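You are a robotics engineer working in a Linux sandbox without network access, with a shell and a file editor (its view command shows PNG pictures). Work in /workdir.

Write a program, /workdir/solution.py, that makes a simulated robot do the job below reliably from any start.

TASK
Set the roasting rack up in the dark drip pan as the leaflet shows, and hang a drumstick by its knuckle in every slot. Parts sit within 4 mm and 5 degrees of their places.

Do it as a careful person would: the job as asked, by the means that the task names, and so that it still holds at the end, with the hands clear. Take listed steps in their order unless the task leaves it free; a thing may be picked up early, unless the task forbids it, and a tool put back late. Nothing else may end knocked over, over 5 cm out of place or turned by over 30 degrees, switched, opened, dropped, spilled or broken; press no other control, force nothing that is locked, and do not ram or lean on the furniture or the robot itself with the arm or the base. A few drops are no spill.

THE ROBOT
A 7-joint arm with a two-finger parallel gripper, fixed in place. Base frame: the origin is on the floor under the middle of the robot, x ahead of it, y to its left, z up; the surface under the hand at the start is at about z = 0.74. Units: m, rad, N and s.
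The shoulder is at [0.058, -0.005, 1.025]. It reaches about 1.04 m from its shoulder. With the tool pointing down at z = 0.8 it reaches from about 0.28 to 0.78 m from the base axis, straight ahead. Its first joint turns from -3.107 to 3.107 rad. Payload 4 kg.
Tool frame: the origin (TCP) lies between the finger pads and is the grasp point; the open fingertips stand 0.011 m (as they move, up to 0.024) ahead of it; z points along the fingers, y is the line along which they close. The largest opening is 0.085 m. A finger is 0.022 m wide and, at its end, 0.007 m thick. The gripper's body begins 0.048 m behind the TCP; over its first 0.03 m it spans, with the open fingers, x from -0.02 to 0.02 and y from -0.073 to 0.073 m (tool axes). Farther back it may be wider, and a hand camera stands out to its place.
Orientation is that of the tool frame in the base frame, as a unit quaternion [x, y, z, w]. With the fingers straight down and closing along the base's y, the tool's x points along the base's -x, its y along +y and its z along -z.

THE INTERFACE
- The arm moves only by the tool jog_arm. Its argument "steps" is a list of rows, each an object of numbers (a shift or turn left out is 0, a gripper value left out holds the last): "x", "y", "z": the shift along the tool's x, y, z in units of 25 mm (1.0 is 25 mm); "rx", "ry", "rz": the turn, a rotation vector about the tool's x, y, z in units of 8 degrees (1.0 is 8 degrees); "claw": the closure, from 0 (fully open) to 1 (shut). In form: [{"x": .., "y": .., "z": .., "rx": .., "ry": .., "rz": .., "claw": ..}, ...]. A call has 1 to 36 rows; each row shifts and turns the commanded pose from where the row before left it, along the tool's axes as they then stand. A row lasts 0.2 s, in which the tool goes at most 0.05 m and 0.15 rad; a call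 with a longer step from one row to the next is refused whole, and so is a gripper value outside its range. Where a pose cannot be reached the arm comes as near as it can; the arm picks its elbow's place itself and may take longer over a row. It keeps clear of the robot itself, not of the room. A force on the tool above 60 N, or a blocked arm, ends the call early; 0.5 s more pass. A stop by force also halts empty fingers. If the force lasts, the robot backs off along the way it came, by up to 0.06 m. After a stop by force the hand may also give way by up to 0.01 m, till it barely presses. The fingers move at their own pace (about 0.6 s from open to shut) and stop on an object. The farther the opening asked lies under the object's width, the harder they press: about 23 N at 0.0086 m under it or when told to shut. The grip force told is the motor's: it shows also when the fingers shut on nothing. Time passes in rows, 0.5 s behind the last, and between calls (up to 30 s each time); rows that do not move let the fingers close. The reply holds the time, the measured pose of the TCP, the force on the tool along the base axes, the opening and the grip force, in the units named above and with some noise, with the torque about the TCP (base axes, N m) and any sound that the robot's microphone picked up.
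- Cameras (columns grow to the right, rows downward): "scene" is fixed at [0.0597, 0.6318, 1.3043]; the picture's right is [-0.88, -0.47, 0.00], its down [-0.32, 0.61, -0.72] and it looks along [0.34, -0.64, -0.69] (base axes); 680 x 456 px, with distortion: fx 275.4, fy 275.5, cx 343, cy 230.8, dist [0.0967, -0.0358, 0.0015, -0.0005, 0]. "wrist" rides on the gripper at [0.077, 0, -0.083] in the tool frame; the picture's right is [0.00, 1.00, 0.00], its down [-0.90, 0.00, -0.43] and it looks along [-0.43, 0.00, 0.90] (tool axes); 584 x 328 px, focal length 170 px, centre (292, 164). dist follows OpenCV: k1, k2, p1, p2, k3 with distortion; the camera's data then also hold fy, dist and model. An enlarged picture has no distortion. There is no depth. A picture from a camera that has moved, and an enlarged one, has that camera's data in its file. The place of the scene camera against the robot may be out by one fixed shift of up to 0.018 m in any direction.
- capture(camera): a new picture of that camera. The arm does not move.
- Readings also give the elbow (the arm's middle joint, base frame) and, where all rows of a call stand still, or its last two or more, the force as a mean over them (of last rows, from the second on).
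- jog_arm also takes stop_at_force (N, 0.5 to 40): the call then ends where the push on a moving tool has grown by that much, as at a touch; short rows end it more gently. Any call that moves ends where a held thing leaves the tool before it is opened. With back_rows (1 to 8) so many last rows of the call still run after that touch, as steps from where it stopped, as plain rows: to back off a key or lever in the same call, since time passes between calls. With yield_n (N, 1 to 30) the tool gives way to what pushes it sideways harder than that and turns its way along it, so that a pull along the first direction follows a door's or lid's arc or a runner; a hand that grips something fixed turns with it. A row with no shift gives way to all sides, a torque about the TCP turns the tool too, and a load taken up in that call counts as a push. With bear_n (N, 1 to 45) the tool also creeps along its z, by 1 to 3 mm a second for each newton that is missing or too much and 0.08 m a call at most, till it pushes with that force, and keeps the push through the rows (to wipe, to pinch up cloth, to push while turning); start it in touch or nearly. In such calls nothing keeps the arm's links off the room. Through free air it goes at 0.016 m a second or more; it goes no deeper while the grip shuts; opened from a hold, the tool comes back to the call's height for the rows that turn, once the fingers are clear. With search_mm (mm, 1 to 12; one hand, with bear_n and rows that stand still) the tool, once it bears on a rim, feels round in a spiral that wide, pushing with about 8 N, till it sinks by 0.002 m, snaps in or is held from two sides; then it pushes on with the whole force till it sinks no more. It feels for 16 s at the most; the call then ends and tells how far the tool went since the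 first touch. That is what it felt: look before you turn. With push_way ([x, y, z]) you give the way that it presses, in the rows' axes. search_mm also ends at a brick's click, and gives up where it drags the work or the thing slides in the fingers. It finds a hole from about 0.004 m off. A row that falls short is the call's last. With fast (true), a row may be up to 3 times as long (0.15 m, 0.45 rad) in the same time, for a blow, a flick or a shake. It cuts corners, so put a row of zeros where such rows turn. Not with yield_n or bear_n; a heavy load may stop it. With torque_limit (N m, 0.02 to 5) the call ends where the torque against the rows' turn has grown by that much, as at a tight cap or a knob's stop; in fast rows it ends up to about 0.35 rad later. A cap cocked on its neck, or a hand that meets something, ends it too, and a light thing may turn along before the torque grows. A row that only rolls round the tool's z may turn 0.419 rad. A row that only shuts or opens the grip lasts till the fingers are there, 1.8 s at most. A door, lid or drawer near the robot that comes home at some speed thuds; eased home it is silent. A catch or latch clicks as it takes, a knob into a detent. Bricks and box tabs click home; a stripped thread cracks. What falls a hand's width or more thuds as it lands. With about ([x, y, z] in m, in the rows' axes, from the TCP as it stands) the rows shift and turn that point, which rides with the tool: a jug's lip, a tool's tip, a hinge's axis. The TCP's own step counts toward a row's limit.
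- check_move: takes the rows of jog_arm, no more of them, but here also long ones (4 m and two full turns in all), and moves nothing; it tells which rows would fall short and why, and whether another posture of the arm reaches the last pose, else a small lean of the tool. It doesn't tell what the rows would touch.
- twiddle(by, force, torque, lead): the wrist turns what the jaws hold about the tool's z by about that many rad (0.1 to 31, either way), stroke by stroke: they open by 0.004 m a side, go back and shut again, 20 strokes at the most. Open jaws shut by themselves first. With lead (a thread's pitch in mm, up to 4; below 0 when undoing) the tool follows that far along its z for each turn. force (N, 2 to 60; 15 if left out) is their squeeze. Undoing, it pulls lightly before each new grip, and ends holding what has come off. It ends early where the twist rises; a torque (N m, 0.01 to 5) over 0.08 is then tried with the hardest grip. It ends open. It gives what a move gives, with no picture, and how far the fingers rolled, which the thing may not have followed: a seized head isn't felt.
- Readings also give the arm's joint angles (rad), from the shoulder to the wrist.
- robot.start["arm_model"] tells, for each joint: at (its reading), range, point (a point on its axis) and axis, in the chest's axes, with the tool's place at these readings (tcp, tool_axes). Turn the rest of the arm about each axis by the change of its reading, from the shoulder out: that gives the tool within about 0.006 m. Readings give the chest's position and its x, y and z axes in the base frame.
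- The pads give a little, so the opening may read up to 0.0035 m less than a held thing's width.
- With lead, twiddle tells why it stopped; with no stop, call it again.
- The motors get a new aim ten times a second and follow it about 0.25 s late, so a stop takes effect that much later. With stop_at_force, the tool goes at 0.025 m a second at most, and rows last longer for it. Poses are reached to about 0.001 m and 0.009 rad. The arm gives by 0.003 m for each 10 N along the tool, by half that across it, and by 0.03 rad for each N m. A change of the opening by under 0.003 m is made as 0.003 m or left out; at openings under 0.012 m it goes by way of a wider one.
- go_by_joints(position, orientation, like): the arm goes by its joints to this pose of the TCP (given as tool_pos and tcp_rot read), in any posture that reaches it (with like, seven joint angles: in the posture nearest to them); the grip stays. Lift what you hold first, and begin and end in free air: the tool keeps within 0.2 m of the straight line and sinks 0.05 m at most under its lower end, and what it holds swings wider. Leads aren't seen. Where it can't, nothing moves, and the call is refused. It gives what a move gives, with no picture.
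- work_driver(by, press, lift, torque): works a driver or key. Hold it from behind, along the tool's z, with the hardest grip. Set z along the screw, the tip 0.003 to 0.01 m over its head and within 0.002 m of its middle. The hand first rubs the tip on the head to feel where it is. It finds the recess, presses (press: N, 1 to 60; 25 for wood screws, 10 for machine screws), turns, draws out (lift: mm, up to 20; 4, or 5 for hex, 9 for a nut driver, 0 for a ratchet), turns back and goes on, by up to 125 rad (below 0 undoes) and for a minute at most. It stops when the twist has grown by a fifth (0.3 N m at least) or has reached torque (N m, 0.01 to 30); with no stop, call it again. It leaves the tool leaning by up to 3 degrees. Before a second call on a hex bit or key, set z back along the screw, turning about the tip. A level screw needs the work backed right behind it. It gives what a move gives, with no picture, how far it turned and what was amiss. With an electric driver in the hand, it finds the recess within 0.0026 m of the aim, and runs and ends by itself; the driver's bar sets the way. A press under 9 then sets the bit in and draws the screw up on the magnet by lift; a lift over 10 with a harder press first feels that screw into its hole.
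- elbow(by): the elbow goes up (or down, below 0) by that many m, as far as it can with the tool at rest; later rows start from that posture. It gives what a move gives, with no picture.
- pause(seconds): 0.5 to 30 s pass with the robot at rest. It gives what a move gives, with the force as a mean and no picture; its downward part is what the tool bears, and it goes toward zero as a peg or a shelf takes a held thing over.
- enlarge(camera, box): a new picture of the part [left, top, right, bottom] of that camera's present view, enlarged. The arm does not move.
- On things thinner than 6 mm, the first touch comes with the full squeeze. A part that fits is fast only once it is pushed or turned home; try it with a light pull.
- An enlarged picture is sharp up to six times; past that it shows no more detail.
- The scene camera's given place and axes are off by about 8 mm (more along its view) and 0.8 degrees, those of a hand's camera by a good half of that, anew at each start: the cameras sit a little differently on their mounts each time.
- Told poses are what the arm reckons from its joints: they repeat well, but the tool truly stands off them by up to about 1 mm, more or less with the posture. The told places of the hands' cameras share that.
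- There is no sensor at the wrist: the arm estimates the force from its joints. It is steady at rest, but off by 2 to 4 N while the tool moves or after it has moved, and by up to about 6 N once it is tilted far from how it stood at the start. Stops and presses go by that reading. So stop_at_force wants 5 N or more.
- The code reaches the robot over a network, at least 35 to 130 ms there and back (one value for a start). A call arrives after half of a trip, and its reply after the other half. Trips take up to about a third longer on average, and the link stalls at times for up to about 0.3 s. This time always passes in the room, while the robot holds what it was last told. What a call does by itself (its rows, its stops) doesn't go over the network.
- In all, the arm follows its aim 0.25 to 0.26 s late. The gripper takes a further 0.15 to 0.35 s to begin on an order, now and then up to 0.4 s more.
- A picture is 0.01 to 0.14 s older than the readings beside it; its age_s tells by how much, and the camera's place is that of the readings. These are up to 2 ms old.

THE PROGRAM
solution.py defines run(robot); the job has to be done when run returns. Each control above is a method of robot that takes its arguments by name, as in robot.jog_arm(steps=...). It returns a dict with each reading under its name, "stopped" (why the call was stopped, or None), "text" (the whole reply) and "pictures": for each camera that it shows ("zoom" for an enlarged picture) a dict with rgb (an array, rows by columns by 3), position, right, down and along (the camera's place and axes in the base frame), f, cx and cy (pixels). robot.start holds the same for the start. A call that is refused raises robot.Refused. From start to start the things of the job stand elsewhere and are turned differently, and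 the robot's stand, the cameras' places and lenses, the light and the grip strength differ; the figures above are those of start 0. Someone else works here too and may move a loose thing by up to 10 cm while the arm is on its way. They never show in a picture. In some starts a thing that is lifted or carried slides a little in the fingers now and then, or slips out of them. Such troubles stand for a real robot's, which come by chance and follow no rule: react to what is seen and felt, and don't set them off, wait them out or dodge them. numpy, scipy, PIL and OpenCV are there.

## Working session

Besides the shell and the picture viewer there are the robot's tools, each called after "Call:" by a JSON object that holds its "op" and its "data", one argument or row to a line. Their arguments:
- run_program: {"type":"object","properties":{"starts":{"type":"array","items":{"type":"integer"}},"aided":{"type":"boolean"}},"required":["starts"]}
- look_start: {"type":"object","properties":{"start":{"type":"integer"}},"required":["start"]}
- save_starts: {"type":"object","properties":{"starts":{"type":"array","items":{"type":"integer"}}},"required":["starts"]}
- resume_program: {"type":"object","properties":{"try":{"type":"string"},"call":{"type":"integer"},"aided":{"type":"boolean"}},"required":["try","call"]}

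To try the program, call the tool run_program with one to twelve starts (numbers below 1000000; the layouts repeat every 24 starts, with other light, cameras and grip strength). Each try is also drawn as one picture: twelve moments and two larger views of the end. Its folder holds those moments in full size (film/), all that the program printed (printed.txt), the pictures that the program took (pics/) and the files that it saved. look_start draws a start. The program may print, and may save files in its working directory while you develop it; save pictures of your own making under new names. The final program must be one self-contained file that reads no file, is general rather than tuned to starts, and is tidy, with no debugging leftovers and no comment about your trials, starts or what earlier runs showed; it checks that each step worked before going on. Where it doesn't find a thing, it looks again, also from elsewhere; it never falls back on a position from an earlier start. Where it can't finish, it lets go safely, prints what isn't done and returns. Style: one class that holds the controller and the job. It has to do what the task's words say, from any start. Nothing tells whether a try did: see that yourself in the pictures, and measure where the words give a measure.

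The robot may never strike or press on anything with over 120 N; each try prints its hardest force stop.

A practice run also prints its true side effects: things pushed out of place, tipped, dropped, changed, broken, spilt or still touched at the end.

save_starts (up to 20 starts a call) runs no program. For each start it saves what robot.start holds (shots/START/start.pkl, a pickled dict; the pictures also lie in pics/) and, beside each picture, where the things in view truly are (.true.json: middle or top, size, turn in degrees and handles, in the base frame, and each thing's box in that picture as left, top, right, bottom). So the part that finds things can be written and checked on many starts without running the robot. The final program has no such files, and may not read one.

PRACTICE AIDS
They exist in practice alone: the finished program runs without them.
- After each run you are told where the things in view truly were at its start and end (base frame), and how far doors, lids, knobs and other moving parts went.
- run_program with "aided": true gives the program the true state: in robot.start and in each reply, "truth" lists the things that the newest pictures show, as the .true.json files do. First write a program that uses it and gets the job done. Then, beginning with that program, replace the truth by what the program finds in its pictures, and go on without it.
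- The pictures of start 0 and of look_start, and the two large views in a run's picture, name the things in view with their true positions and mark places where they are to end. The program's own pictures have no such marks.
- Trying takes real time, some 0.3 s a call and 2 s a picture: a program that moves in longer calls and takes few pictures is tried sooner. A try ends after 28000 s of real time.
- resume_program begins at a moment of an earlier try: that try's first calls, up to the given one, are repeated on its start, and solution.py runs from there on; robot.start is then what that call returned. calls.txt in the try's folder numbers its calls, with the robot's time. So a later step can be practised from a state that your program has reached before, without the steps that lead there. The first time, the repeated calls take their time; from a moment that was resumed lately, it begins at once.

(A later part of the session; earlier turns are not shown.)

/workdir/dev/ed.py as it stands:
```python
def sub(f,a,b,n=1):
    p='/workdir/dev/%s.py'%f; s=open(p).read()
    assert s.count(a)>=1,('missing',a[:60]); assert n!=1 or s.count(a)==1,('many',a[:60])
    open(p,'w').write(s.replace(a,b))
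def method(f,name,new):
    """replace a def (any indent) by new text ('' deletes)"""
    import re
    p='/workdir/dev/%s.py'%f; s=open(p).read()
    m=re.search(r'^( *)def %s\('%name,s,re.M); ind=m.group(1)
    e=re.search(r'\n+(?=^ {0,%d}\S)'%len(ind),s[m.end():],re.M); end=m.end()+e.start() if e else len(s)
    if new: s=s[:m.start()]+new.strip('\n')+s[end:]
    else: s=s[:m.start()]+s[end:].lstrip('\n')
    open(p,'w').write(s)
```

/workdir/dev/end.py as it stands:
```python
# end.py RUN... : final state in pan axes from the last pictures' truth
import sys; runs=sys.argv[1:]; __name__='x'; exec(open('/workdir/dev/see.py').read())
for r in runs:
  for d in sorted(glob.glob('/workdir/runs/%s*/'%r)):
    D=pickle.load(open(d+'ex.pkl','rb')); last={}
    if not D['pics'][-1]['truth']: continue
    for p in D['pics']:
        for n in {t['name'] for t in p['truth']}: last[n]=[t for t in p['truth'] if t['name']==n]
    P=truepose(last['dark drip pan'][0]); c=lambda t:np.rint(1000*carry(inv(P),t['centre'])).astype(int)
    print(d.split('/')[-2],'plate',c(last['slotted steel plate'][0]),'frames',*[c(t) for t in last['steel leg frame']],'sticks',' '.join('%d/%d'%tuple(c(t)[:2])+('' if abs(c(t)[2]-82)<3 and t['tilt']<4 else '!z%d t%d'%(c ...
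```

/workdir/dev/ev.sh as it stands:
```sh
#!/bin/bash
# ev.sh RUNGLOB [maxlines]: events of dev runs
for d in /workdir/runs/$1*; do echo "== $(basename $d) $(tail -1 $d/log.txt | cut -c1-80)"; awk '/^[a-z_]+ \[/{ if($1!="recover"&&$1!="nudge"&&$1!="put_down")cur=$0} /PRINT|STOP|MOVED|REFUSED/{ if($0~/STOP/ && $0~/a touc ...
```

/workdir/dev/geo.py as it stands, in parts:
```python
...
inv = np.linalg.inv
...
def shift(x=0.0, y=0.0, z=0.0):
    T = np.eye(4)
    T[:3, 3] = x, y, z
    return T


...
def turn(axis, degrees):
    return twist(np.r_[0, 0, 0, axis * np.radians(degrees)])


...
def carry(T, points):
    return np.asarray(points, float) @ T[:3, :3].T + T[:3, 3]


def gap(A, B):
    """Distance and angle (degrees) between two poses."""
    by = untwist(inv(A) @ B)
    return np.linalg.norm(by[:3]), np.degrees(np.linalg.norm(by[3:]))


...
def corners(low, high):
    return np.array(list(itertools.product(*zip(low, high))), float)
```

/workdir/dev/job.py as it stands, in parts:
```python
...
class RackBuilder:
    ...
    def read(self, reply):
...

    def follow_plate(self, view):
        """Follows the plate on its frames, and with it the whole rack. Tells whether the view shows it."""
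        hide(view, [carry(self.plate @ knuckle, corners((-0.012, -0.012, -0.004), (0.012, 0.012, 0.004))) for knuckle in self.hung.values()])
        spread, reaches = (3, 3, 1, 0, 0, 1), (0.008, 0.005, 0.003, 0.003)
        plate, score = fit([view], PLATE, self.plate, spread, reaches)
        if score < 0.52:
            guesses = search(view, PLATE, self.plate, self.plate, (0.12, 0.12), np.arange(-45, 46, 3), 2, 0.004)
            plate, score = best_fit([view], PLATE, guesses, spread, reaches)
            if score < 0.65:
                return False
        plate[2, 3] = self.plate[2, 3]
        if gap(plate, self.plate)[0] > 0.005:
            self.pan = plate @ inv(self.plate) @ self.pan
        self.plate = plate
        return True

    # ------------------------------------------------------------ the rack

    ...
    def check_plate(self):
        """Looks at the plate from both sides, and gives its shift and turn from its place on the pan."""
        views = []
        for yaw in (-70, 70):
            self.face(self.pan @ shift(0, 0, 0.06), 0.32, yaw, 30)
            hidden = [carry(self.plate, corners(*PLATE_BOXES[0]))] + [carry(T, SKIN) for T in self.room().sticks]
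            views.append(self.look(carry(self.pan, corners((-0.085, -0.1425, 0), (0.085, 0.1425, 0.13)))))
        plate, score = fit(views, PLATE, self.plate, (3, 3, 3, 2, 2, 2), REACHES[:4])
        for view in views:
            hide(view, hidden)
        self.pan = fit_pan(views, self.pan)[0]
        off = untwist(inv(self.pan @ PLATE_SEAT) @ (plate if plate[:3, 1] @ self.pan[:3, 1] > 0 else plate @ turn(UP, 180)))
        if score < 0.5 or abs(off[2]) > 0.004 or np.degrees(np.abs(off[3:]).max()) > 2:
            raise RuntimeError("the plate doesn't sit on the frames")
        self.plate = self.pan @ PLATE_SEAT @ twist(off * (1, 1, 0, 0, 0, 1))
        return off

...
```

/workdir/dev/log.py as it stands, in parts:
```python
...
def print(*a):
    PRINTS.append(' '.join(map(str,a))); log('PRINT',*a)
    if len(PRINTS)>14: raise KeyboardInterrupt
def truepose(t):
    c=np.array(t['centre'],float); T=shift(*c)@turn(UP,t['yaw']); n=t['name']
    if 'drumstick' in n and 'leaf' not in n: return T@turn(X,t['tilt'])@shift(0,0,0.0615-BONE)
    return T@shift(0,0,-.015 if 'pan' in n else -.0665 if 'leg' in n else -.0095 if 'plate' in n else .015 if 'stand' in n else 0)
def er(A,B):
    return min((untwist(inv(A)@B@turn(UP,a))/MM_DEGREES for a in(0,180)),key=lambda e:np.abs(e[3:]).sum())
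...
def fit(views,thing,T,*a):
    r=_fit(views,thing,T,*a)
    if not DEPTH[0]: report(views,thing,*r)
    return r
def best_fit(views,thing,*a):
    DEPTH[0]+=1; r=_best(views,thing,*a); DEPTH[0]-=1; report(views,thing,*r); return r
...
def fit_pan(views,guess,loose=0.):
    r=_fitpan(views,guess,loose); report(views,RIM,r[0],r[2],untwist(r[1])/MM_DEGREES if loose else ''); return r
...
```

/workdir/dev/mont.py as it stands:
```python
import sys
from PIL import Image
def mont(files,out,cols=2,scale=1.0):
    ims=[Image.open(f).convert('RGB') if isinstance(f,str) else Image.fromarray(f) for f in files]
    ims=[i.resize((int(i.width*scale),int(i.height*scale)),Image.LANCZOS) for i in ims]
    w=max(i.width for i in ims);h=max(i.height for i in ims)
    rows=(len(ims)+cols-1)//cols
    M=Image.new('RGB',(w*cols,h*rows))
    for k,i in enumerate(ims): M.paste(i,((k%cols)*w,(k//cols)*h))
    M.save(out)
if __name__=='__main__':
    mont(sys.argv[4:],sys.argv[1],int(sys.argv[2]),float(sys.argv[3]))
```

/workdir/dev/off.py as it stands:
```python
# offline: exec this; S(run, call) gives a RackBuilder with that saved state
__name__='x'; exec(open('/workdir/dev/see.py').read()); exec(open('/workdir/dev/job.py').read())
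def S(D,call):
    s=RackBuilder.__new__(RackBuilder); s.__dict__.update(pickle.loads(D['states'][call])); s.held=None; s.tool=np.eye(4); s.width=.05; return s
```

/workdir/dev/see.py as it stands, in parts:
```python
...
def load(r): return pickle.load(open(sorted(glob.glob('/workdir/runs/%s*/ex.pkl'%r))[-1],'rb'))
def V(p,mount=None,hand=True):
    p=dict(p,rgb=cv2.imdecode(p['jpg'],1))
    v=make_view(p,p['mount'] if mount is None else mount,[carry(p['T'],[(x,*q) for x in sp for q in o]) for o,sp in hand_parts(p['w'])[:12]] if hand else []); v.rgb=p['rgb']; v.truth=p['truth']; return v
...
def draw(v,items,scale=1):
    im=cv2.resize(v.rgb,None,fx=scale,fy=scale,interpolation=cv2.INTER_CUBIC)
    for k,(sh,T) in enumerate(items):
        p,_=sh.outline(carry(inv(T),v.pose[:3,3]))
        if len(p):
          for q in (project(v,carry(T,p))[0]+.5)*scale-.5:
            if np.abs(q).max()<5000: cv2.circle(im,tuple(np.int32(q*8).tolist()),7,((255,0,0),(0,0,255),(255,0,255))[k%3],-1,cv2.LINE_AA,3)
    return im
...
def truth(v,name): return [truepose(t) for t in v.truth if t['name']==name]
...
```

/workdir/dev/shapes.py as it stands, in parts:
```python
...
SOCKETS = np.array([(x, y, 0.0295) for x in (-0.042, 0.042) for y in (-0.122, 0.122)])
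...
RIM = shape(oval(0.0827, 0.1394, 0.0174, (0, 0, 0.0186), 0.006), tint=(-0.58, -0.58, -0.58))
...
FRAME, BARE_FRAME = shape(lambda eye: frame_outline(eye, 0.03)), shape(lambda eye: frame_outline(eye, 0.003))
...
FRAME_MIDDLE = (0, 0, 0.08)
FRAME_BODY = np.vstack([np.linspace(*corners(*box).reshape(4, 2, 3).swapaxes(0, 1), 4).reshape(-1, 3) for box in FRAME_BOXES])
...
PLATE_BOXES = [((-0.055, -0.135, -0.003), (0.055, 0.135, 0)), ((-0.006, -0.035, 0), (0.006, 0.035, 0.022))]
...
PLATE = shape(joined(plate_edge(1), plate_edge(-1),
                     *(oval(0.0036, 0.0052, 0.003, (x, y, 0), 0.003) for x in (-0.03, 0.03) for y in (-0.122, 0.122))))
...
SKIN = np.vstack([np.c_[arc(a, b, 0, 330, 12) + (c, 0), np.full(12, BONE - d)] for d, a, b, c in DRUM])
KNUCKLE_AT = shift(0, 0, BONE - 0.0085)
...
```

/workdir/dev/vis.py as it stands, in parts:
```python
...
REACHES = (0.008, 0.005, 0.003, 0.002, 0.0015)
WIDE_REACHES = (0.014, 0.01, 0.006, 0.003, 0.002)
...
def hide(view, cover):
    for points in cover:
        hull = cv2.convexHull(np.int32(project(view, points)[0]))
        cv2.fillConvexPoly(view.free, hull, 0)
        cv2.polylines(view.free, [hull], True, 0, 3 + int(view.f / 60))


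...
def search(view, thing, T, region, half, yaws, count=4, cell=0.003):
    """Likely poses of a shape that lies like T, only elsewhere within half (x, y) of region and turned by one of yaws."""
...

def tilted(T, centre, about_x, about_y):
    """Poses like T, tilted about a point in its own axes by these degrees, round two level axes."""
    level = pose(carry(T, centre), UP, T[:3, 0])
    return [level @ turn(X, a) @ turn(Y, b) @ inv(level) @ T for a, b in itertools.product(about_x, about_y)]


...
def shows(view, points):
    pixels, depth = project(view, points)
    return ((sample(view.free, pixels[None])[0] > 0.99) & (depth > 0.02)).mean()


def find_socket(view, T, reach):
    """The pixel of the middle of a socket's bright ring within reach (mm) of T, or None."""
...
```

```bash
cd /workdir; dev/ev.sh 026; python dev/end.py 026; grep -v "fit_frame\|sticks \|spot_pan\|spot_stand" runs/026_start30/log.txt | cut -c1-140 | head -50
```

```text
== 026_start26 END t=893 calls=533 pics=144 real=664 cpu=72
seat_plate [] t=127 call=69: STOP 132.9 row 6: the force on the tool changed by as much as was asked | 
hang [-1.0, 0.084] t=160 call=86: the plate isn't where it was | 
hang [-1.0, -0.028] t=418 call=229: REFUSED go_by_joints it found no way there; nothing moved [0.68, 0.57, 0.02, 1.7, -0.23, 0.9, -1.32] [0.29, 0.44, -0.29, 2.21, -1.36, 0.21, 0.09] True | REFUSED go_by_joints it found no way ther
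centre_plate [] t=865 call=514: PRINT Done: the rack stands and eight drumsticks hang in it. | 

== 026_start27 END t=1047 calls=620 pics=157 real=758 cpu=73
seat_plate [] t=132 call=70: STOP 141.6 row 7: the force on the tool changed by as much as was asked | 
hang [1.0, 0.028] t=624 call=364: it slid in the fingers | REFUSED go_by_joints it found no way there; nothing moved [-0.07, 1.08, -0.02, 1.46, 1.66, -1.35, -0.49] [0.13, 1.12, -0.08, 0.91, 0.93, 0.13, 0.75] True | REFUSED go_by_j
hang [1.0, 0.028] t=686 call=405: REFUSED go_by_joints it found no way there; nothing moved [0.17, 1.09, -0.04, 1.11, 0.84, -0.03, 0.84] [-0.05, 1.14, -0.0, 1.46, 1.61, -1.37, -0.39] True | 
centre_plate [] t=945 call=567: PRINT Done: the rack stands and eight drumsticks hang in it. | 

== 026_start28 END t=1086 calls=612 pics=165 real=741 cpu=73
seat_frame [-1.0] t=99 call=51: STOP 109.9 row 8: the force on the tool changed by as much as was asked | 
seat_plate [] t=137 call=72: STOP 143.9 row 7: the force on the tool changed by as much as was asked | 
set_knuckle [1.0, -0.084] t=832 call=468: STOP 845.3 row 3: the force on the tool changed by as much as was asked | row 3: the force on the tool changed by as much as was asked | 
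centre_plate [] t=910 call=523: the plate doesn't sit on the frames | 
centre_plate [] t=939 call=542: PRINT Done: the rack stands and eight drumsticks hang in it. | 

== 026_start29 END t=873 calls=495 pics=135 real=641 cpu=67
seat_frame [-1.0] t=100 call=47: STOP 111.1 row 8: the force on the tool changed by as much as was asked | 
seat_plate [] t=137 call=68: STOP 144.1 row 6: the force on the tool changed by as much as was asked | 
centre_plate [] t=844 call=476: PRINT Done: the rack stands and eight drumsticks hang in it. | 

== 026_start30 END t=946 calls=261 pics=122 real=738 cpu=285
seat_frame [1.0] t=63 call=25: STOP 70.3 row 4: the held thing left the tool | it slipped out of the fingers | MOVED steel leg frame [0.51, 0.467, 0.768] -47.0 114 | 
pick_frame [-1.0] t=265 call=93: no frame is in reach | 
pick_frame [-1.0] t=402 call=127: no frame is in reach | 
pick_frame [-1.0] t=540 call=161: no frame is in reach | 
pick_frame [-1.0] t=678 call=195: no frame is in reach | 
pick_frame [-1.0] t=818 call=229: no frame is in reach | PRINT Not done: the near frame and all that follows it. | 

== 026_start31 END t=1050 calls=633 pics=155 real=745 cpu=68
seat_frame [-1.0] t=90 call=48: STOP 101.1 row 8: the force on the tool changed by as much as was asked | 
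seat_plate [] t=130 call=70: STOP 136.1 row 7: the force on the tool changed by as much as was asked | 
centre_plate [] t=1024 call=614: PRINT Done: the rack stands and eight drumsticks hang in it. | 

026_start26 plate [  0   0 138] frames [   1 -122   70] [ -1 122  70] sticks -38/84 -36/28 -36/-28 -36/-84 37/85 36/28 37/-28 37/-84
026_start27 plate [  1  -1 138] frames [  1 122  70] [   0 -122   70] sticks -35/84 -36/28 -35/-27 -35/-84 37/83 38/28 37/-29 36/-85
026_start28 plate [  1   1 138] frames [   1 -122   70] [  0 122  70] sticks -35/86 -35/30 -34/-27 -34/-83 37/85 37/30 37/-26 38/-85
026_start29 plate [ -1   1 138] frames [   0 -122   70] [ -1 122  70] sticks -37/86 -37/29 -36/-28 -36/-83 35/85 36/30 34/-28 35/-84
026_start30 plate [-349    4   12] frames [  0 123  70] [-32 156  16] sticks -185/115!z18 t96 -188/35!z18 t96 -188/-35!z18 t96 -194/-108!z18 t96 196/108!z18 t96 197/37!z18 t96 189/-42!z18 t96 196/-111!z18 t96
026_start31 plate [  1  -1 138] frames [  1 122  70] [  -1 -122   70] sticks -35/83 -37/27 -37/-30 -37/-85 37/83 38/27 37/-30 37/-86
survey [] t=0 call=0
    fit - RIM search_pan 0.57 [416.2 336.3 752. ] 
    fit 0 RIM search_pan 0.80 [1.8 4.9 0.  0.  0.  0.7] 
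    fit 1 RIM survey 4.00 [ 1.9  3.  -0.   0.   0.   0.8] [ 0.   0.1 -0.4 -0.1  0.   0. ]
    fit 7 RIM survey 20.00 [-0.1 -0.1  0.   0.   0.   0.5] [ 0.1  3.8  1.1 -0.  -0.3  0.1]
    fit 7 RIM survey 20.00 [-0.1 -0.1  0.   0.   0.   0.5] [ 0.2  0.2  0.1  0.  -0.  -0. ]
set_frame [1.0] t=32 call=16
pick_frame [1.0] t=32 call=16
    hold 0 [350.  70.   5.]
    took w 6.7 F 34.9
seat_frame [1.0] t=63 call=25
    fit 11 FRAME_END measure_frame 0.93 [ 0.1 -0.2 -1.2  0.1  1.1  0.4] 
    fit 12 RIM hold_over_pan 0.77 [-0.2 -0.7  0.   0.   0.   0.4] 
    STOP 70.3 stopped in row 4: the held thing left the tool; the commanded pose is now the measured one 
PRINT Trouble with the far frame: it slipped out of the fingers
recover [] t=70 call=31
    MOVED steel leg frame [0.51, 0.467, 0.768] -47.0 114
set_frame [1.0] t=73 call=33
pick_frame [1.0] t=73 call=33
    fit 18 BARE_FRAME find_fallen_frame 0.43 [-218.8 -240.3   83.6   70.4  -68.1  -67.6] 
    fit 19 BARE_FRAME find_fallen_frame 0.46 [-181.3   65.4   11.3   47.6   67.3   60.2] 
    fit 20 BARE_FRAME find_fallen_frame 0.52 [  97.6 -194.8   24.6   64.6   65.2   70.4] 
    fit 21 BARE_FRAME find_fallen_frame 0.59 [ -10.1 -115.7   38.4  -80.    12.    16.1] 
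    fit 22 BARE_FRAME find_fallen_frame 0.65 [-36.7  60.   25.4 -73.9  76.5 -60.2] 
    fit 23 BARE_FRAME find_fallen_frame 0.55 [  85.6 -213.2   60.6   89.3  -10.5   17.4] 
    fit 24 BARE_FRAME find_fallen_frame 0.50 [-180.1   66.4    9.8   50.3   71.    60.8] 
    fit 25 BARE_FRAME find_fallen_frame 0.62 [-38.   65.   -0.7 -44.8  73.1 -50.1] 
    fit 26 BARE_FRAME find_fallen_frame 0.47 [-240.1 -240.9   81.    67.8  -66.3  -70.5] 
    fit 27 BARE_FRAME find_fallen_frame 0.49 [-233.  -246.7   81.6   67.7  -66.1  -69.6] 
    fit 28 BARE_FRAME find_fallen_frame 0.75 [ -74.9 -202.1   15.   -61.4   58.5  -68.5] 
    fit 32 BARE_FRAME find_fallen_frame 0.22 [ -69.8 -192.6    5.6  -60.7   73.6  -60.9] 
    fit 32 BARE_FRAME find_fallen_frame 0.23 [ -70.3 -192.     3.7  -58.6   76.   -57.5] 
    fit 32 BARE_FRAME find_fallen_frame 0.23 [ -70.3 -192.     3.2  -58.3   75.7  -57.6] 
    fit 33 BARE_FRAME find_fallen_frame 0.51 [-160.2   79.7  -18.4   54.2   59.6   46.3] 
    hold 0 [350. -10.   5.]
    took w 6.7 F 34.7
seat_frame [1.0] t=247 call=80
    fit 35 FRAME_END measure_frame 0.75 [ 3.9  0.3 -3.1  0.  -0.2 -0.5] 
    fit 36 RIM hold_over_pan 0.73 [-0.3 -0.5  0.   0.   0.   0.4] 
set_frame [-1.0] t=265 call=93
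pick_frame [-1.0] t=265 call=93
    fit 42 BARE_FRAME find_fallen_frame 0.50 [ 220.6 -138.4    6.9  -62.3  -60.2   72.5] 
    fit 43 BARE_FRAME find_fallen_frame 0.47 [171.2 -68.8  13.7  48.6  66.9  59.1] 
    fit 44 BARE_FRAME find_fallen_frame 0.55 [ 485.8 -346.2  -12.    60.3   59.8   71.7] 
    fit 45 BARE_FRAME find_fallen_frame 0.51 [169.6 -66.4 -16.8 -41.1  59.7 -65.1] 
    fit 46 BARE_FRAME find_fallen_frame 0.60 [317.1 -67.5 -12.7  49.3  69.6  55.7] 
    fit 47 BARE_FRAME find_fallen_frame 0.59 [172.4 -71.5  53.9  63.8  95.3  44.4] 
    fit 48 BARE_FRAME find_fallen_frame 0.48 [ 387.  -113.2   52.1  -67.7  -84.    51.4] 
    fit 49 BARE_FRAME find_fallen_frame 0.61 [310.3 -78.7  30.4 -57.1  72.1 -60.3] 
    fit 50 BARE_FRAME find_fallen_frame 0.47 [190.  -99.1 -23.   56.5  55.7  72.2] 
```

View /workdir/runs/026_start30/film.png

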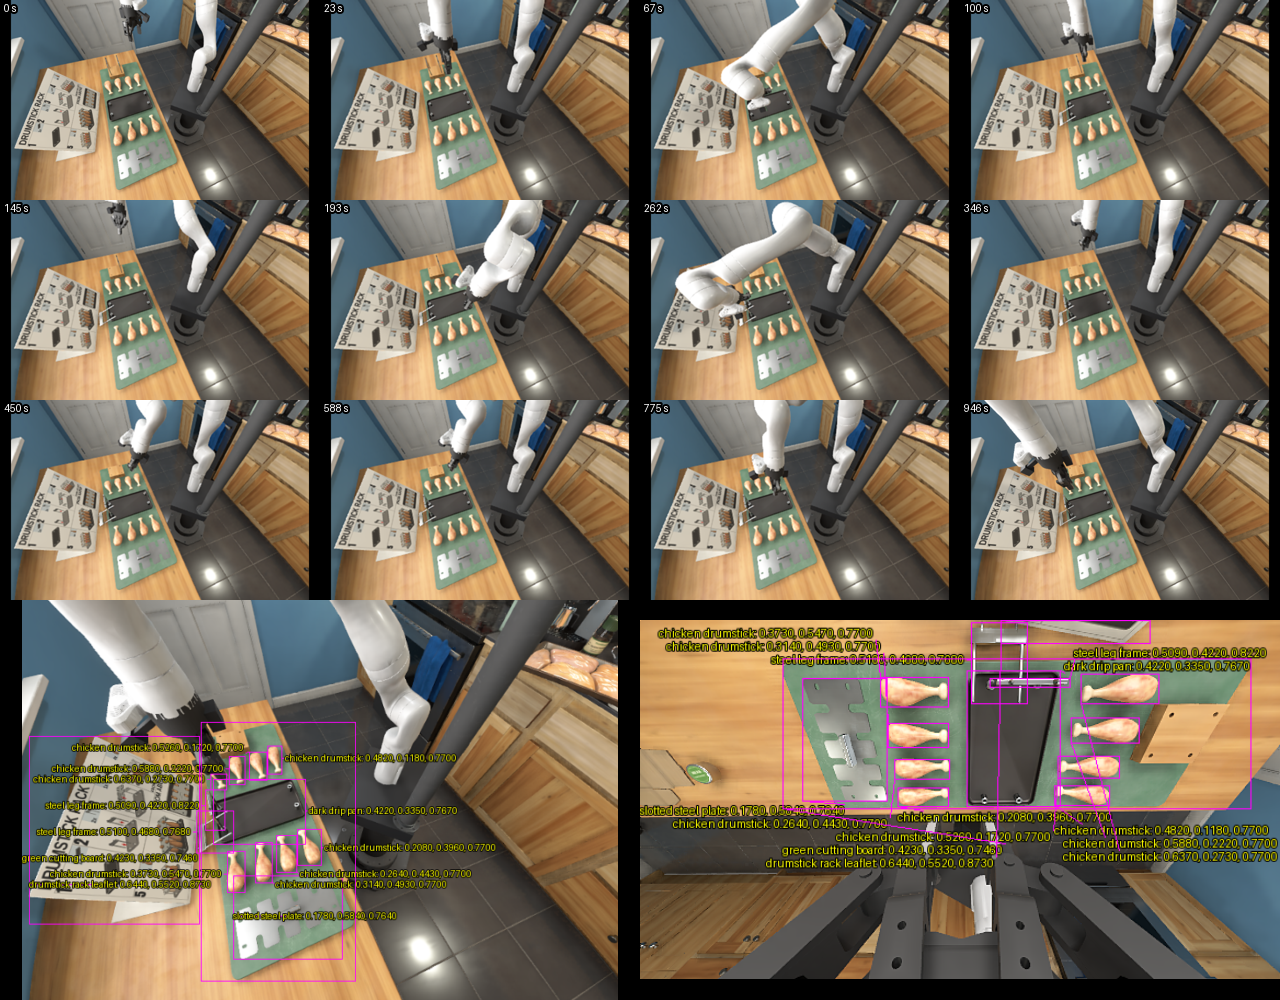

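```bash
cd /workdir; python dev/see.py 026_start30 3 1 13 18 19 27 28 35; grep "find_fallen" runs/026_start30/log.txt | sed -n 16,40p | cut -c1-100 | awk '{print $2,$5}' | tr '\n' ';'; sed -n '/^hang \[-1.0, 0.084\] t=160/,/^recover/p' runs/026_start26/log.txt | cut -c1-120;  sed -n '/^set_knuckle \[1.0, -0.084\] t=832/,$p' runs/026_start28/log.txt | cut -c1-120 | grep -v find_knuckle | head -50
```

```text
42 0.50;43 0.47;44 0.55;45 0.51;46 0.60;47 0.59;48 0.48;49 0.61;50 0.47;51 0.49;52 0.54;53 0.48;59 0.43;60 0.47;61 0.51;62 0.49;63 0.60;64 0.55;65 0.49;66 0.59;67 0.47;68 0.49;69 0.64;70 0.50;76 0.44;hang [-1.0, 0.084] t=160 call=86
    pick [-205.  115.   20.] handy lean 11
    sticks 26 8 true 8 [1, 0, 0, 1, 1, 1, 2, 2]
    pick [-205.  114.   20.] handy lean 10
    took w 43.3 F 18.2
    fit 27 STICK measure_stick 0.91 [0.8 0.1 0.4 0.3 0.1 0.7] 
    inhand [ 0.9 -0.5 -0.1 -3.  -0.9  0.7]
    plan tilt 10 roll -39 m 0.46
    fit 28 STICK measure_stick 0.92 [ 0.4 -0.5  1.8 -2.  -3.6  1. ] 
    inhand [ 0.1 -0.7  0.4 -4.7 -0.6  0.5]
    fit 28 PLATE follow_plate 0.47 [-1.2 -0.7  1.8  0.   0.   0. ] 
    fit 28 PLATE follow_plate 0.39 [  5.6 111.6   0.7   0.    0.   -0.4] 
PRINT Trouble with a drumstick: the plate isn't where it was
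recover [] t=199 call=106
set_knuckle [1.0, -0.084] t=832 call=468
    fit 112 PLATE follow_plate 0.73 [ 1.1 -4.6  1.4  0.   0.   0.5] 
nudge [0.028, 0.017] t=838 call=471
    STOP 845.3 stopped in row 3: the force on the tool changed by as much as was asked; the commanded pose now lies on t
PRINT Trouble with a drumstick: stopped in row 3: the force on the tool changed by as much as was asked; the commanded p
recover [] t=845 call=475
    fit 114 PLATE follow_plate 0.93 [0.8 0.9 1.5 0.  0.  0.3] 
    knuckles -1,84:35.6/-3 -1,28:36.9/-0 -1,-28:35.8/3 -1,-84:35.5/-3 1,84:37.1/-0 1,28:36.8/0 1,-28:36.6/1 1,-84:37.0/8
hang [1.0, -0.084] t=854 call=486
set_knuckle [1.0, 0.084] t=854 call=486
    fit 123 PLATE follow_plate 0.94 [0.9 0.9 1.4 0.  0.  0.2] 
set_knuckle [1.0, 0.028] t=861 call=489
    fit 125 PLATE follow_plate 0.95 [1.1 0.9 1.4 0.  0.  0.2] 
set_knuckle [1.0, -0.028] t=862 call=492
    fit 127 PLATE follow_plate 0.90 [1.1 0.7 1.8 0.  0.  0.2] 
set_knuckle [1.0, -0.084] t=864 call=495
    fit 129 PLATE follow_plate 0.68 [ 1.1 -5.   1.4  0.   0.   0.4] 
nudge [0.028, 0.017] t=866 call=498
    pinch w 21.5 F 13.3
    fit 131 PLATE follow_plate 0.68 [ 0.2 -7.7  1.4  0.   0.   0.5] 
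    fit 133 PLATE follow_plate 0.53 [ 0.7 -4.9  1.1  0.   0.   0.2] 
nudge [0.028, 0.017] t=887 call=512
    pinch w 22.6 F 13.0
    fit 135 PLATE follow_plate 0.67 [ 0.2 -7.5  1.3  0.   0.   0.5] 
centre_plate [] t=910 call=523
    fit 138 PLATE check_plate 0.34 [ 0.1 -3.9  0.5  0.   0.1  0.2] 
    fit 138 RIM check_plate 0.00 [ 0.5 -3.5  0.1  0.   0.   0.4] 
PRINT Trouble with the plate: the plate doesn't sit on the frames
recover [] t=936 call=532
    fit 139 PLATE follow_plate 0.51 [-0.  -3.6  0.8  0.   0.   0.2] 
    fit 139 PLATE follow_plate 0.91 [0.  0.6 1.5 0.  0.  0.2] 
    knuckles -1,84:35.9/-3 -1,28:37.4/5 -1,-28:35.9/1 -1,-84:35.3/-3 1,84:37.5/0 1,28:36.8/1 1,-28:36.4/-1 1,-84:37.0/-1
centre_plate [] t=939 call=542
    fit 149 PLATE check_plate 0.68 [ 0.2  0.5  0.8  0.1 -0.1  0.2] 
    fit 149 RIM check_plate 0.00 [0.3 4.6 0.1 0.  0.  0.2] 
    plate off [ 0.5 -2.   0.2  0.1 -0.1 -0. ]
nudge [0.022, 0.008] t=970 call=551
    pinch w 11.8 F 17.4
    fit 151 PLATE check_plate 0.66 [ 0.1  0.   0.7  0.1 -0.1  0.1] 
    fit 151 RIM check_plate 0.00 [0.3 4.6 0.1 0.  0.  0.2] 
    plate off [ 0.5 -2.5  0.1  0.1 -0.1 -0. ]
nudge [0.022, 0.008] t=1008 call=568
    pinch w 11.8 F 17.5
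    fit 153 PLATE check_plate 0.66 [-0.5  0.9  0.9  0.1 -0.1  0.2] 
    fit 153 RIM check_plate 0.00 [0.3 4.6 0.1 0.  0.  0.2] 
    plate off [ 0.6 -2.3  0.3  0.1 -0.1  0. ]
nudge [0.022, 0.008] t=1046 call=585
    pinch w 11.8 F 17.2
    fit 155 PLATE check_plate 0.66 [ 0.1  1.3  0.8  0.1 -0.   0.2] 
    fit 155 RIM check_plate 0.00 [0.3 4.6 0.1 0.  0.  0.2] 
```

View /workdir/m1.png

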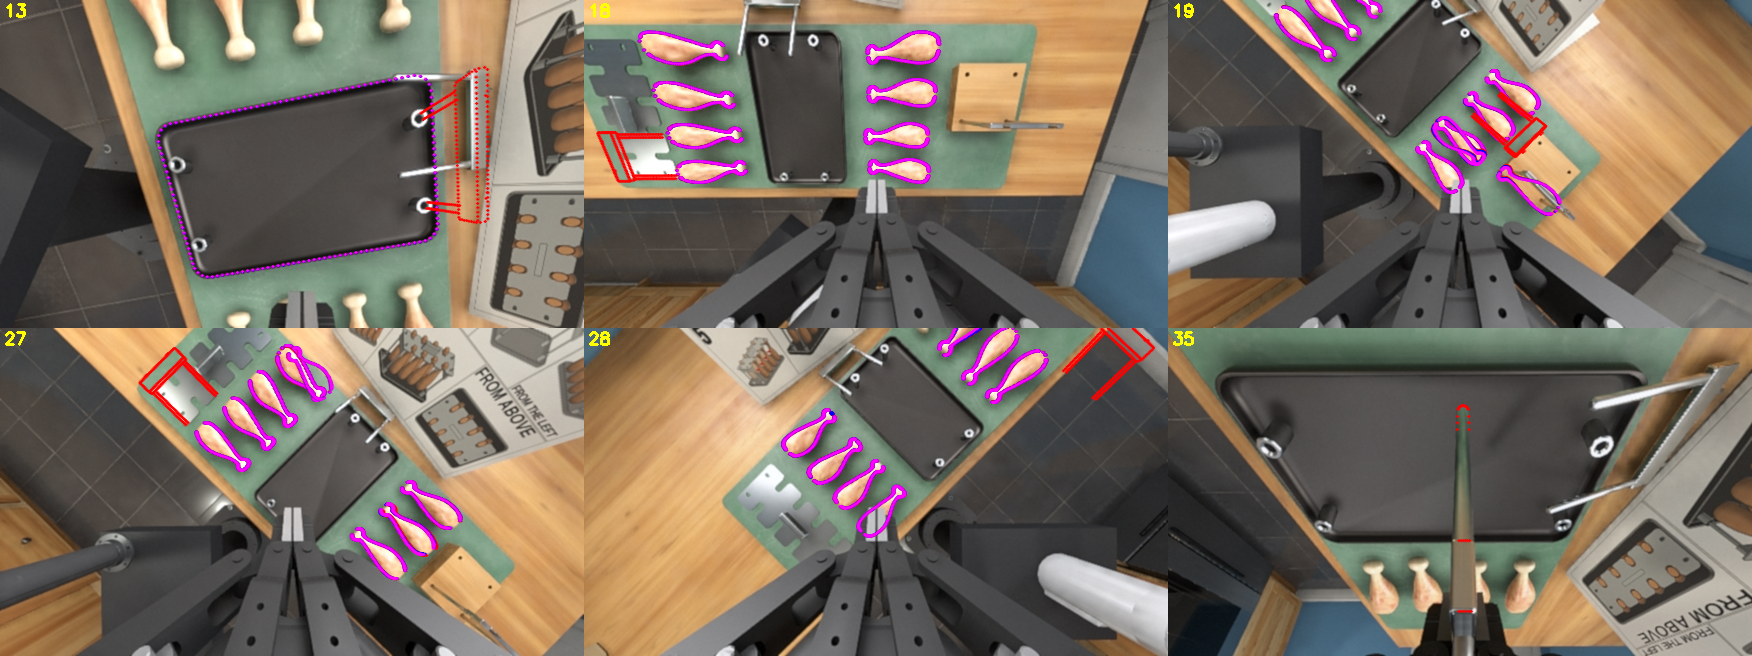

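```bash
cd /workdir; python dev/see.py 026_start28 3 1 112 129 131 127 149 026_start26:28; for s in 26 27 28 29 31; do grep "PLATE follow_plate" runs/026_start$s/log.txt | sed 's/\[/ /;s/\]//' | awk '{ if ($5<0.62 || $6*$6>4 || $7*$7>4) printf "%s:%s(%s,%s) ",$2,$5,$6,$7} END{print "n="NR}'; done
```

```text
28:0.47(-1.2,-0.7) 28:0.39(5.6,111.6) 41:0.58(0.4,0.3) n=43
28:0.58(1.2,0.1) 90:0.58(4.2,-0.4) 104:0.60(3.9,-0.3) n=46
30:0.59(-0.2,1.2) 54:0.61(-0.3,1.3) 112:0.73(1.1,-4.6) 129:0.68(1.1,-5.) 131:0.68(0.2,-7.7) 133:0.53(0.7,-4.9) 135:0.67(0.2,-7.5) 139:0.51(-0.,-3.6) n=46
n=42
n=52
```

View /workdir/m1.png

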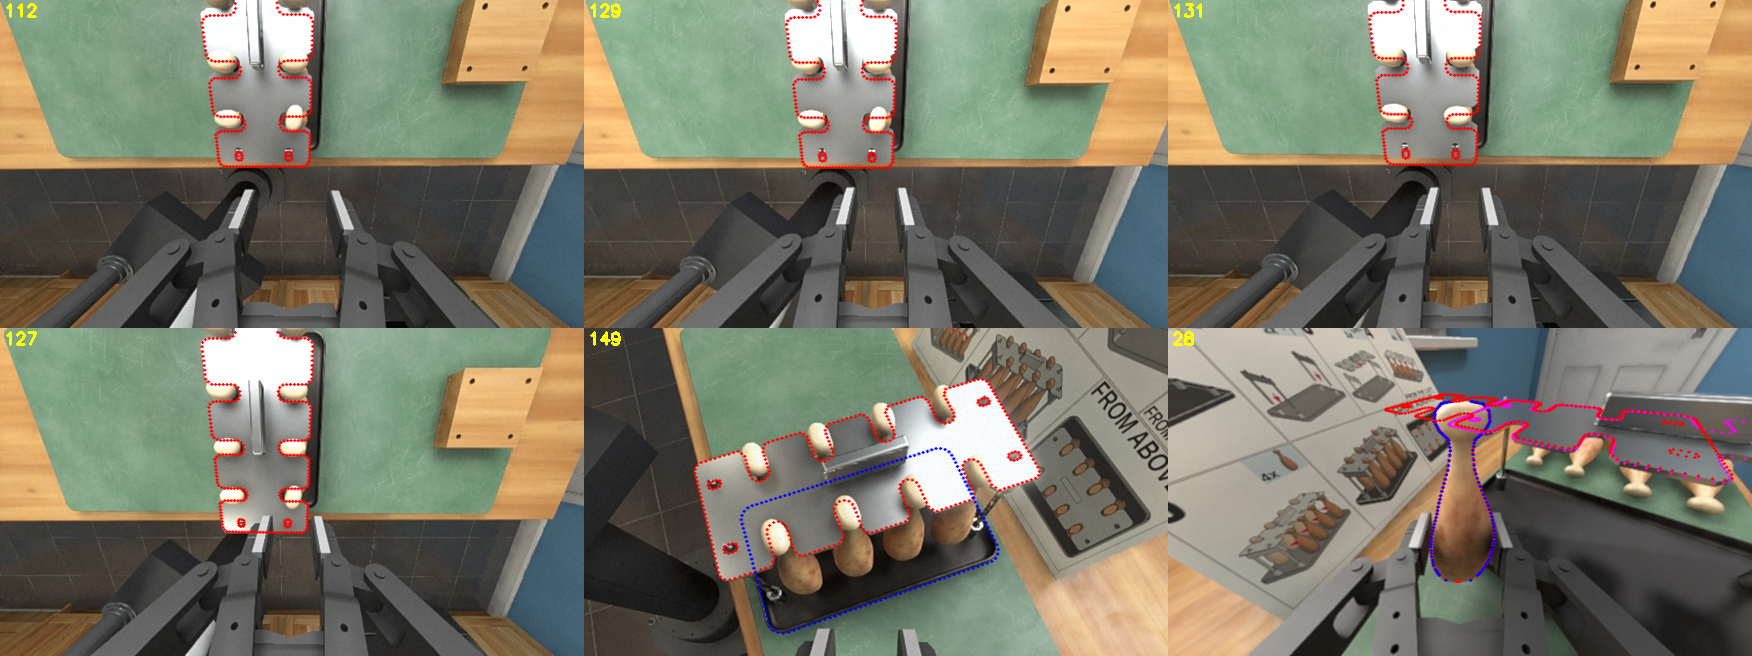

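```bash
cd /workdir; grep -h "RIM check_plate" runs/026*/log.txt | cut -c1-80 | awk '{printf "%s ",$5}'; echo; cat > dev/tp.py <<'E'
exec(open('/workdir/dev/off.py').read())
rng=np.random.default_rng(0); R={}
for d in sorted(glob.glob('/workdir/runs/%s*/ex.pkl'%sys.argv[1])):
  D=pickle.load(open(d,'rb')); seen=set()
  for k,n,T,sc in D['fits']:
    p=D['pics'][k]
    if n!='PLATE' or p['who'] not in('views','hang') or T[2,3]<.86 or k in seen: continue
    seen.add(k); v=V(p); P=truth(v,'slotted steel plate')[0]; P[2,3]=T[2,3]
    hide(v,[carry(S_@KNUCKLE_AT,corners((-0.012,-0.012,-0.004),(0.012,0.012,0.004))) if abs(carry(inv(P),S_[:3,3])[0])<.045 else carry(S_,SKIN) for S_ in truth(v,'chicken drumstick') if S_[2,3]>.79])
    G=P@shift(*rng.uniform(-1,1,2)*(0.002,0.004)); sp=(3,3,1,0,0,1)
    near=[G@shift(x,y) for x in (0,-.004,.004) for y in (0,-.004,.004,-.008,.008)]
    for name,(F,s) in dict(old=fit([v],PLATE,G,sp,(0.008,0.005,0.003,0.003)),new=best_fit([v],PLATE,near,sp,(0.003,0.003,0.002,0.002)),new3=best_fit([v],PLATE,near,sp,(0.003,0.003,0.003)),new15=best_fit([v],PLATE,near,sp,(0.003,0.002,0.0015))).items():
        R.setdefault((p['who'],name),[]).append((s,*er(P,F)[:2]))
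for key,r in sorted(R.items()):
    r=np.array(r); e=np.abs(r[:,1:]); print(key,len(r),'score',np.percentile(r[:,0],(0,10,50)),'ex',np.percentile(e[:,0],(50,90,100)),'ey',np.percentile(e[:,1],(50,90,100)))
E
python dev/tp.py 026
```

```text
4.00 0.00 4.00 0.00 0.00 0.00 4.00 0.00 0.00 0.00 0.00 0.00 4.00 0.00 4.00 0.00 
('hang', 'new') 42 score [0.59 0.64 0.74] ex [0.39 0.82 1.69] ey [0.47 1.21 1.86]
('hang', 'new15') 42 score [0.6  0.64 0.74] ex [0.36 0.76 1.64] ey [0.5  1.   1.84]
('hang', 'new3') 42 score [0.52 0.63 0.71] ex [0.6  1.48 2.81] ey [0.64 1.5  1.85]
('hang', 'old') 42 score [0.49 0.59 0.69] ex [0.33 0.97 1.67] ey [0.61 1.3  1.73]
('views', 'new') 185 score [0.79 0.9  0.95] ex [0.59 0.95 1.33] ey [0.46 1.04 1.44]
('views', 'new15') 185 score [0.82 0.9  0.95] ex [0.58 0.95 1.32] ey [0.47 1.04 1.5 ]
('views', 'new3') 185 score [0.78 0.91 0.95] ex [0.6  0.93 1.26] ey [0.47 1.02 1.5 ]
('views', 'old') 185 score [0.49 0.9  0.95] ex [0.57 0.92 1.19] ey [0.46 1.07 7.58]
```

```bash
cd /workdir; cat > dev/cp.py <<'E'
exec(open('/workdir/dev/off.py').read())
ims=[]
for d in sorted(glob.glob('/workdir/runs/%s*/ex.pkl'%sys.argv[1])):
  D=pickle.load(open(d,'rb'))
  ks=[k for k,p in enumerate(D['pics']) if p['who']=='check_plate']
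  for k in ks[::2][-2:]:
    vs=[V(D['pics'][j]) for j in (k,k+1)]; P=truth(vs[0],'dark drip pan')[0]; PL=truth(vs[0],'slotted steel plate')[0]
    P0=[T for j,n,T,s in D['fits'] if n=='RIM' and s==4][-1]
    for v in vs: hide(v,[carry(PL,corners(*PLATE_BOXES[0]))]+[carry(T,SKIN) for T in truth(v,'chicken drumstick')])
    G=P@shift(0.002,0.004)
    rim,sc=fit(vs,RIM,G,(8,8,0,0,0,2)); out=[]
    for v in vs:
        r,s1=fit([v],RIM,G,(8,8,0,0,0,2),WIDE_REACHES); out.append('%.2f %s'%(s1,''.join('x' if find_socket(v,r@shift(*s),6) is not None else '-' for s in SOCKETS)))
    F,_,c=fit_pan(vs,G)
    print(d.split('/')[-2],k,'%.2f'%sc,er(P,rim)[[0,1,5]],'earlier',er(P,P0)[[0,1,5]],out,c,er(P,F)[[0,1,5]])
  for v in vs: v.rgb=np.uint8(v.rgb*(0.6+0.4*v.free[...,None])); ims.append(draw(v,[(RIM,rim)],1))
mont(ims[:3],'/workdir/m1.png',3,1)
E
python dev/cp.py 026
```

```text
026_start26 24 0.78 [-0.53  0.37  0.5 ] earlier [-0.34  0.37  0.63] ['0.84 xx--', '0.86 --xx'] 4 [-0.33  0.37  0.63]
026_start26 133 0.78 [-0.38  0.3   0.49] earlier [-0.34  0.37  0.63] ['0.86 ----', '0.87 ----'] 0 [2. 4. 0.]
026_start27 144 0.73 [ 0.78 -0.25 -0.38] earlier [ 0.84  0.09 -0.24] ['0.84 ----', '0.87 ----'] 0 [ 2.  4. -0.]
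026_start27 146 0.77 [ 0.88 -0.32 -0.38] earlier [ 0.84  0.09 -0.24] ['0.89 ----', '0.86 ----'] 0 [ 2.  4. -0.]
026_start28 152 0.89 [0.35 1.82 0.1 ] earlier [0.47 1.81 0.13] ['0.91 ----', '0.92 ----'] 0 [ 2.  4. -0.]
026_start28 154 0.89 [0.32 1.74 0.12] earlier [0.47 1.81 0.13] ['0.91 ----', '0.91 ----'] 0 [ 2.  4. -0.]
026_start29 24 0.89 [ 0.06  0.99 -0.01] earlier [ 0.17  1.14 -0.01] ['0.93 xx--', '0.92 --xx'] 4 [ 0.17  1.15 -0.01]
026_start29 124 0.91 [0.06 0.66 0.08] earlier [ 0.17  1.14 -0.01] ['0.90 ----', '0.92 ----'] 0 [ 2.  4. -0.]
026_start31 24 0.93 [ 0.   -0.58 -0.27] earlier [ 0.11 -0.55 -0.23] ['0.95 xx--', '0.92 --xx'] 4 [-0.03 -0.63 -0.16]
026_start31 144 0.94 [-0.12 -0.37 -0.29] earlier [ 0.11 -0.55 -0.23] ['0.95 ----', '0.90 ----'] 0 [2. 4. 0.]
```

```bash
cd /workdir; cat > /tmp/e.py <<'E'
import sys; sys.path.insert(0,'/workdir/dev')
from ed import *
method('job','follow_plate','''
    def follow_plate(self, view):
        """Follows the plate on its frames, and with it the whole rack. Tells whether the view shows it."""
        hide(view, [carry(self.plate @ T, corners((-0.012, -0.012, -0.004), (0.012, 0.012, 0.004))) for T in self.hung.values()])
        plate, score = best_fit([view], PLATE, around(self.plate), (3, 3, 1, 0, 0, 1), REACHES[2:])
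        if score < 0.62:
            far = search(view, PLATE, self.plate, self.plate, (0.12, 0.12), np.arange(-45, 46, 3), 2, 0.004)
            plate, score = best_fit([view], PLATE, [plate, *around(*far)], (3, 3, 1, 0, 0, 1), REACHES[2:])
        distance = gap(plate, self.plate)[0]
        if score < (0.45 if distance < 0.005 else 0.65):
            return False
        plate[2, 3] = self.plate[2, 3]
        if distance > 0.005:
            self.pan = plate @ inv(self.plate) @ self.pan
        self.plate = plate
        return True
''')
sub('vis','def tilted(','''def around(*poses):
    """These poses and their neighbours: guesses that keep a fit from settling on some stronger edge beside the right one."""
    return [T @ shift(x, y) for T in poses for x in (0, -0.004, 0.004) for y in (0, -0.004, 0.004, -0.008, 0.008)]


def tilted(''')
sub('job','''        plate, score = fit(views, PLATE, self.plate, (3, 3, 3, 2, 2, 2), REACHES[:4])
        for view in views:
            hide(view, hidden)
        self.pan = fit_pan(views, self.pan)[0]
''','''        plate, score = best_fit(views, PLATE, around(self.plate), (3, 3, 3, 2, 2, 2), REACHES[1:4])
        for view in views:
            hide(view, hidden)
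        pan, pan_score = best_fit(views, RIM, around(self.pan), (5, 5, 0, 0, 0, 2), REACHES[1:])
        if pan_score < 0.5:
            raise RuntimeError("the pan isn't where it was")
        self.pan = pan
''')
E
python /tmp/e.py; cat > dev/ff2.py <<'E'
exec(open('/workdir/dev/off.py').read())
import time
def finder(view,board):
    flat = [board @ shift(0, 0, z) @ turn(X, 90+t) @ shift(0,0,-0.08) for z,t in ((0.008,0),(0.02,20),(0.02,-20),(0.04,0))]
    guesses = [T for F in flat for T in search(view, BARE_FRAME, F, board @ shift(0.1), (0.5, 0.25), np.arange(0, 360, 5), 4)]
    guesses = [T for F in guesses for T in tilted(F, FRAME_MIDDLE, (0, -12, 12), (0, -20, 20))]
    return best_fit([view], BARE_FRAME, guesses, (5, 8, 5, 8, 5, 8), (0.01, *REACHES[:4]))
if len(sys.argv)>2: exec(open(sys.argv[2]).read())
tot=[]
for d in sorted(sum([glob.glob('/workdir/runs/%s*/ex.pkl'%r) for r in sys.argv[1].split(',')],[])):
  D=pickle.load(open(d,'rb')); out=[]; cnt={}
  if not D['states']: continue
  board=S(D,min(D['states'])).board
  for k,p in enumerate(D['pics']):
    fr=[t for t in p['truth'] or [] if 'leg' in t['name']]; fl=[t for t in fr if t['tilt']>30 and .74<t['centre'][2]<.84]
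    if p['who']!='views' or not fl or p['f']>200: continue
    v=V(p); c=np.array(fl[0]['centre']); key=tuple(np.round(c,2))
    if shows(v,c+corners((-.045,-.045,0),(.045,.045,0)))<1 or cnt.get(key,0)>=4: continue
    cnt[key]=cnt.get(key,0)+1
    hide(v,[carry(truepose(t),FRAME_BODY) for t in fr if t['tilt']<8])
    t0=time.time(); F,s=finder(v,board); e=np.linalg.norm(carry(F,(0,0,.0665))[:2]-c[:2]); tot.append((e<.02,s,time.time()-t0))
    out.append('%d:%s%.2f'%(k,'+' if e<.02 else '-',s))
  if out: print(d.split('/')[-2],*out)
tot=np.array(tot); print('found',int(tot[:,0].sum()),'of',len(tot),'time %.1f'%tot[:,2].mean())
E
python dev/ff2.py 024,025,026_start30
```

```text
025_start24 13:+0.85 14:+0.83 15:+0.80 17:+0.84 25:+0.96 26:+0.97 27:+1.00 28:+0.99
025_start25 12:-0.57 14:-0.60 15:-0.61 16:-0.63 34:+0.85 35:-0.80 37:+0.98 38:+0.96
025_start27 62:-0.52 63:-0.52 65:-0.47 66:-0.52
025_start34 18:+0.94 19:+0.94 20:+0.96 21:+0.93
026_start30 16:+0.74 20:+0.74 24:-0.55 25:-0.64
found 17 of 28 time 3.7
```

```bash
cd /workdir; cat > /tmp/a.py <<'E'
exec(open('/workdir/dev/off.py').read())
ims=[]
for r,k in (('025_start25',12),('025_start25',14),('025_start25',35),('025_start27',62),('025_start27',65),('026_start30',24)):
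    D=load(r); v=V(D['pics'][k]); ims.append(v.rgb); print(r,k,[(t['centre'],t['yaw'],t['tilt']) for t in v.truth if 'leg' in t['name']])
mont(ims,'/workdir/m1.png',3,1)
E
python /tmp/a.py; grep -v "fit_frame\|sticks \|spot_pan\|spot_stand" runs/025_start25/log.txt | cut -c1-110 | sed -n 9,48p
```

```text
025_start25 12 [([0.742, 0.027, 0.824], -43.0, 2), ([0.488, 0.333, 0.824], 138.0, 177)]
025_start25 14 [([0.742, 0.027, 0.824], -43.0, 2), ([0.488, 0.333, 0.824], 138.0, 177)]
025_start25 35 [([0.578, 0.364, 0.823], -43.0, 1), ([0.428, 0.285, 0.767], 127.0, 89)]
025_start27 62 [([0.685, 0.407, 0.767], -35.0, 104), ([0.634, 0.419, 0.822], -46.0, 0)]
025_start27 65 [([0.685, 0.407, 0.767], -35.0, 104), ([0.634, 0.419, 0.822], -46.0, 0)]
026_start30 24 [([0.66, 0.076, 0.824], -46.0, 2), ([0.51, 0.467, 0.768], -47.0, 114)]
    hold 0 [350.  70.   5.]
    took w 6.8 F 40.3
seat_frame [1.0] t=60 call=25
DROP steel leg frame 0.5594286915289246 [131.2  41.2 165.6]
PRINT drop [-45.  39.  72.] 177
PRINT Trouble with far: 
recover [] t=69 call=33
set_frame [1.0] t=72 call=35
pick_frame [1.0] t=72 call=35
    fit 16 BARE_FRAME find_fallen_frame 0.53 [152.6  13.5  28.7  46.7 -91.8 -61.2] 
    fit 17 BARE_FRAME find_fallen_frame 0.54 [245.5  30.1  33.7 -93.3   1.5  -6.2] 
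    fit 18 BARE_FRAME find_fallen_frame 0.62 [-67.  -44.   24.6  67.2  65.9  69.8] 
    fit 19 BARE_FRAME find_fallen_frame 0.64 [ -9.5  83.   29.6 -87.6   7.5  11.1] 
    fit 20 BARE_FRAME find_fallen_frame 0.65 [-115.5   85.6   26.3  -83.6   10.9   20.5] 
    fit 21 BARE_FRAME find_fallen_frame 0.64 [-23.2  97.1  31.  -89.8  12.6  16.3] 
    fit 22 BARE_FRAME find_fallen_frame 0.54 [-77.6 -49.   26.8 -61.4  72.4 -65.1] 
    fit 23 BARE_FRAME find_fallen_frame 0.59 [-21.3  92.9  27.3 -89.    2.4   0.8] 
    fit 24 BARE_FRAME find_fallen_frame 0.50 [-54.4 -39.1  47.7  80.8  75.2  56.5] 
    fit 25 BARE_FRAME find_fallen_frame 0.64 [-63.2 -41.6  31.   67.8  65.5  70.2] 
    fit 26 BARE_FRAME find_fallen_frame 0.58 [  2.1  92.3  -1.5  78.4 -13.3  19.2] 
    fit 27 BARE_FRAME find_fallen_frame 0.53 [-56.6 -55.   52.  -64.5  81.8 -56.9] 
    hold 0 [350. -10.   5.]
    took w 6.8 F 39.2
seat_frame [1.0] t=208 call=74
    fit 29 FRAME_END measure_frame 0.80 [ 8.1  0.4  2.5 -0.1 -3.5  0.1] 
    fit 30 RIM hold_over_pan 0.68 [-0.5  0.7 -0.1  0.   0.   0. ] 
    STOP 217.6 stopped in row 4: the force on the tool changed by as much as was asked; the commanded pose now
    fit 31 FRAME_END measure_frame 0.86 [-2.8 -0.3 -1.8 -0.2  4.7 -0. ] 
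    fit 32 RIM hold_over_pan 0.70 [-0.5  0.6 -0.1  0.   0.  -0. ] 
set_frame [-1.0] t=233 call=94
pick_frame [-1.0] t=233 call=94
    fit 38 BARE_FRAME find_fallen_frame 0.96 [-10.1  63.8  86.4  90.9  -2.2   3.7] 
    fit 42 BARE_FRAME find_fallen_frame 0.58 [-2.1 64.8 70.1 92.4 -8.   9.4] 
    fit 42 BARE_FRAME find_fallen_frame 0.58 [-2.2 64.7 69.3 92.2 -7.6  9.1] 
    fit 42 BARE_FRAME find_fallen_frame 0.57 [-2.2 64.7 69.  92.  -7.6  9.2] 
    hold 22 [ -65. -102.   18.]
    fit 43 BARE_FRAME pick_frame 0.71 [-1.8 66.  70.  90.7 -8.3  9.8] 
    STOP 297.7 stopped in row 4: the force on the tool changed by as much as was asked; the commanded pose now
    took w 23.9 F 39.7
seat_frame [-1.0] t=301 call=120
```

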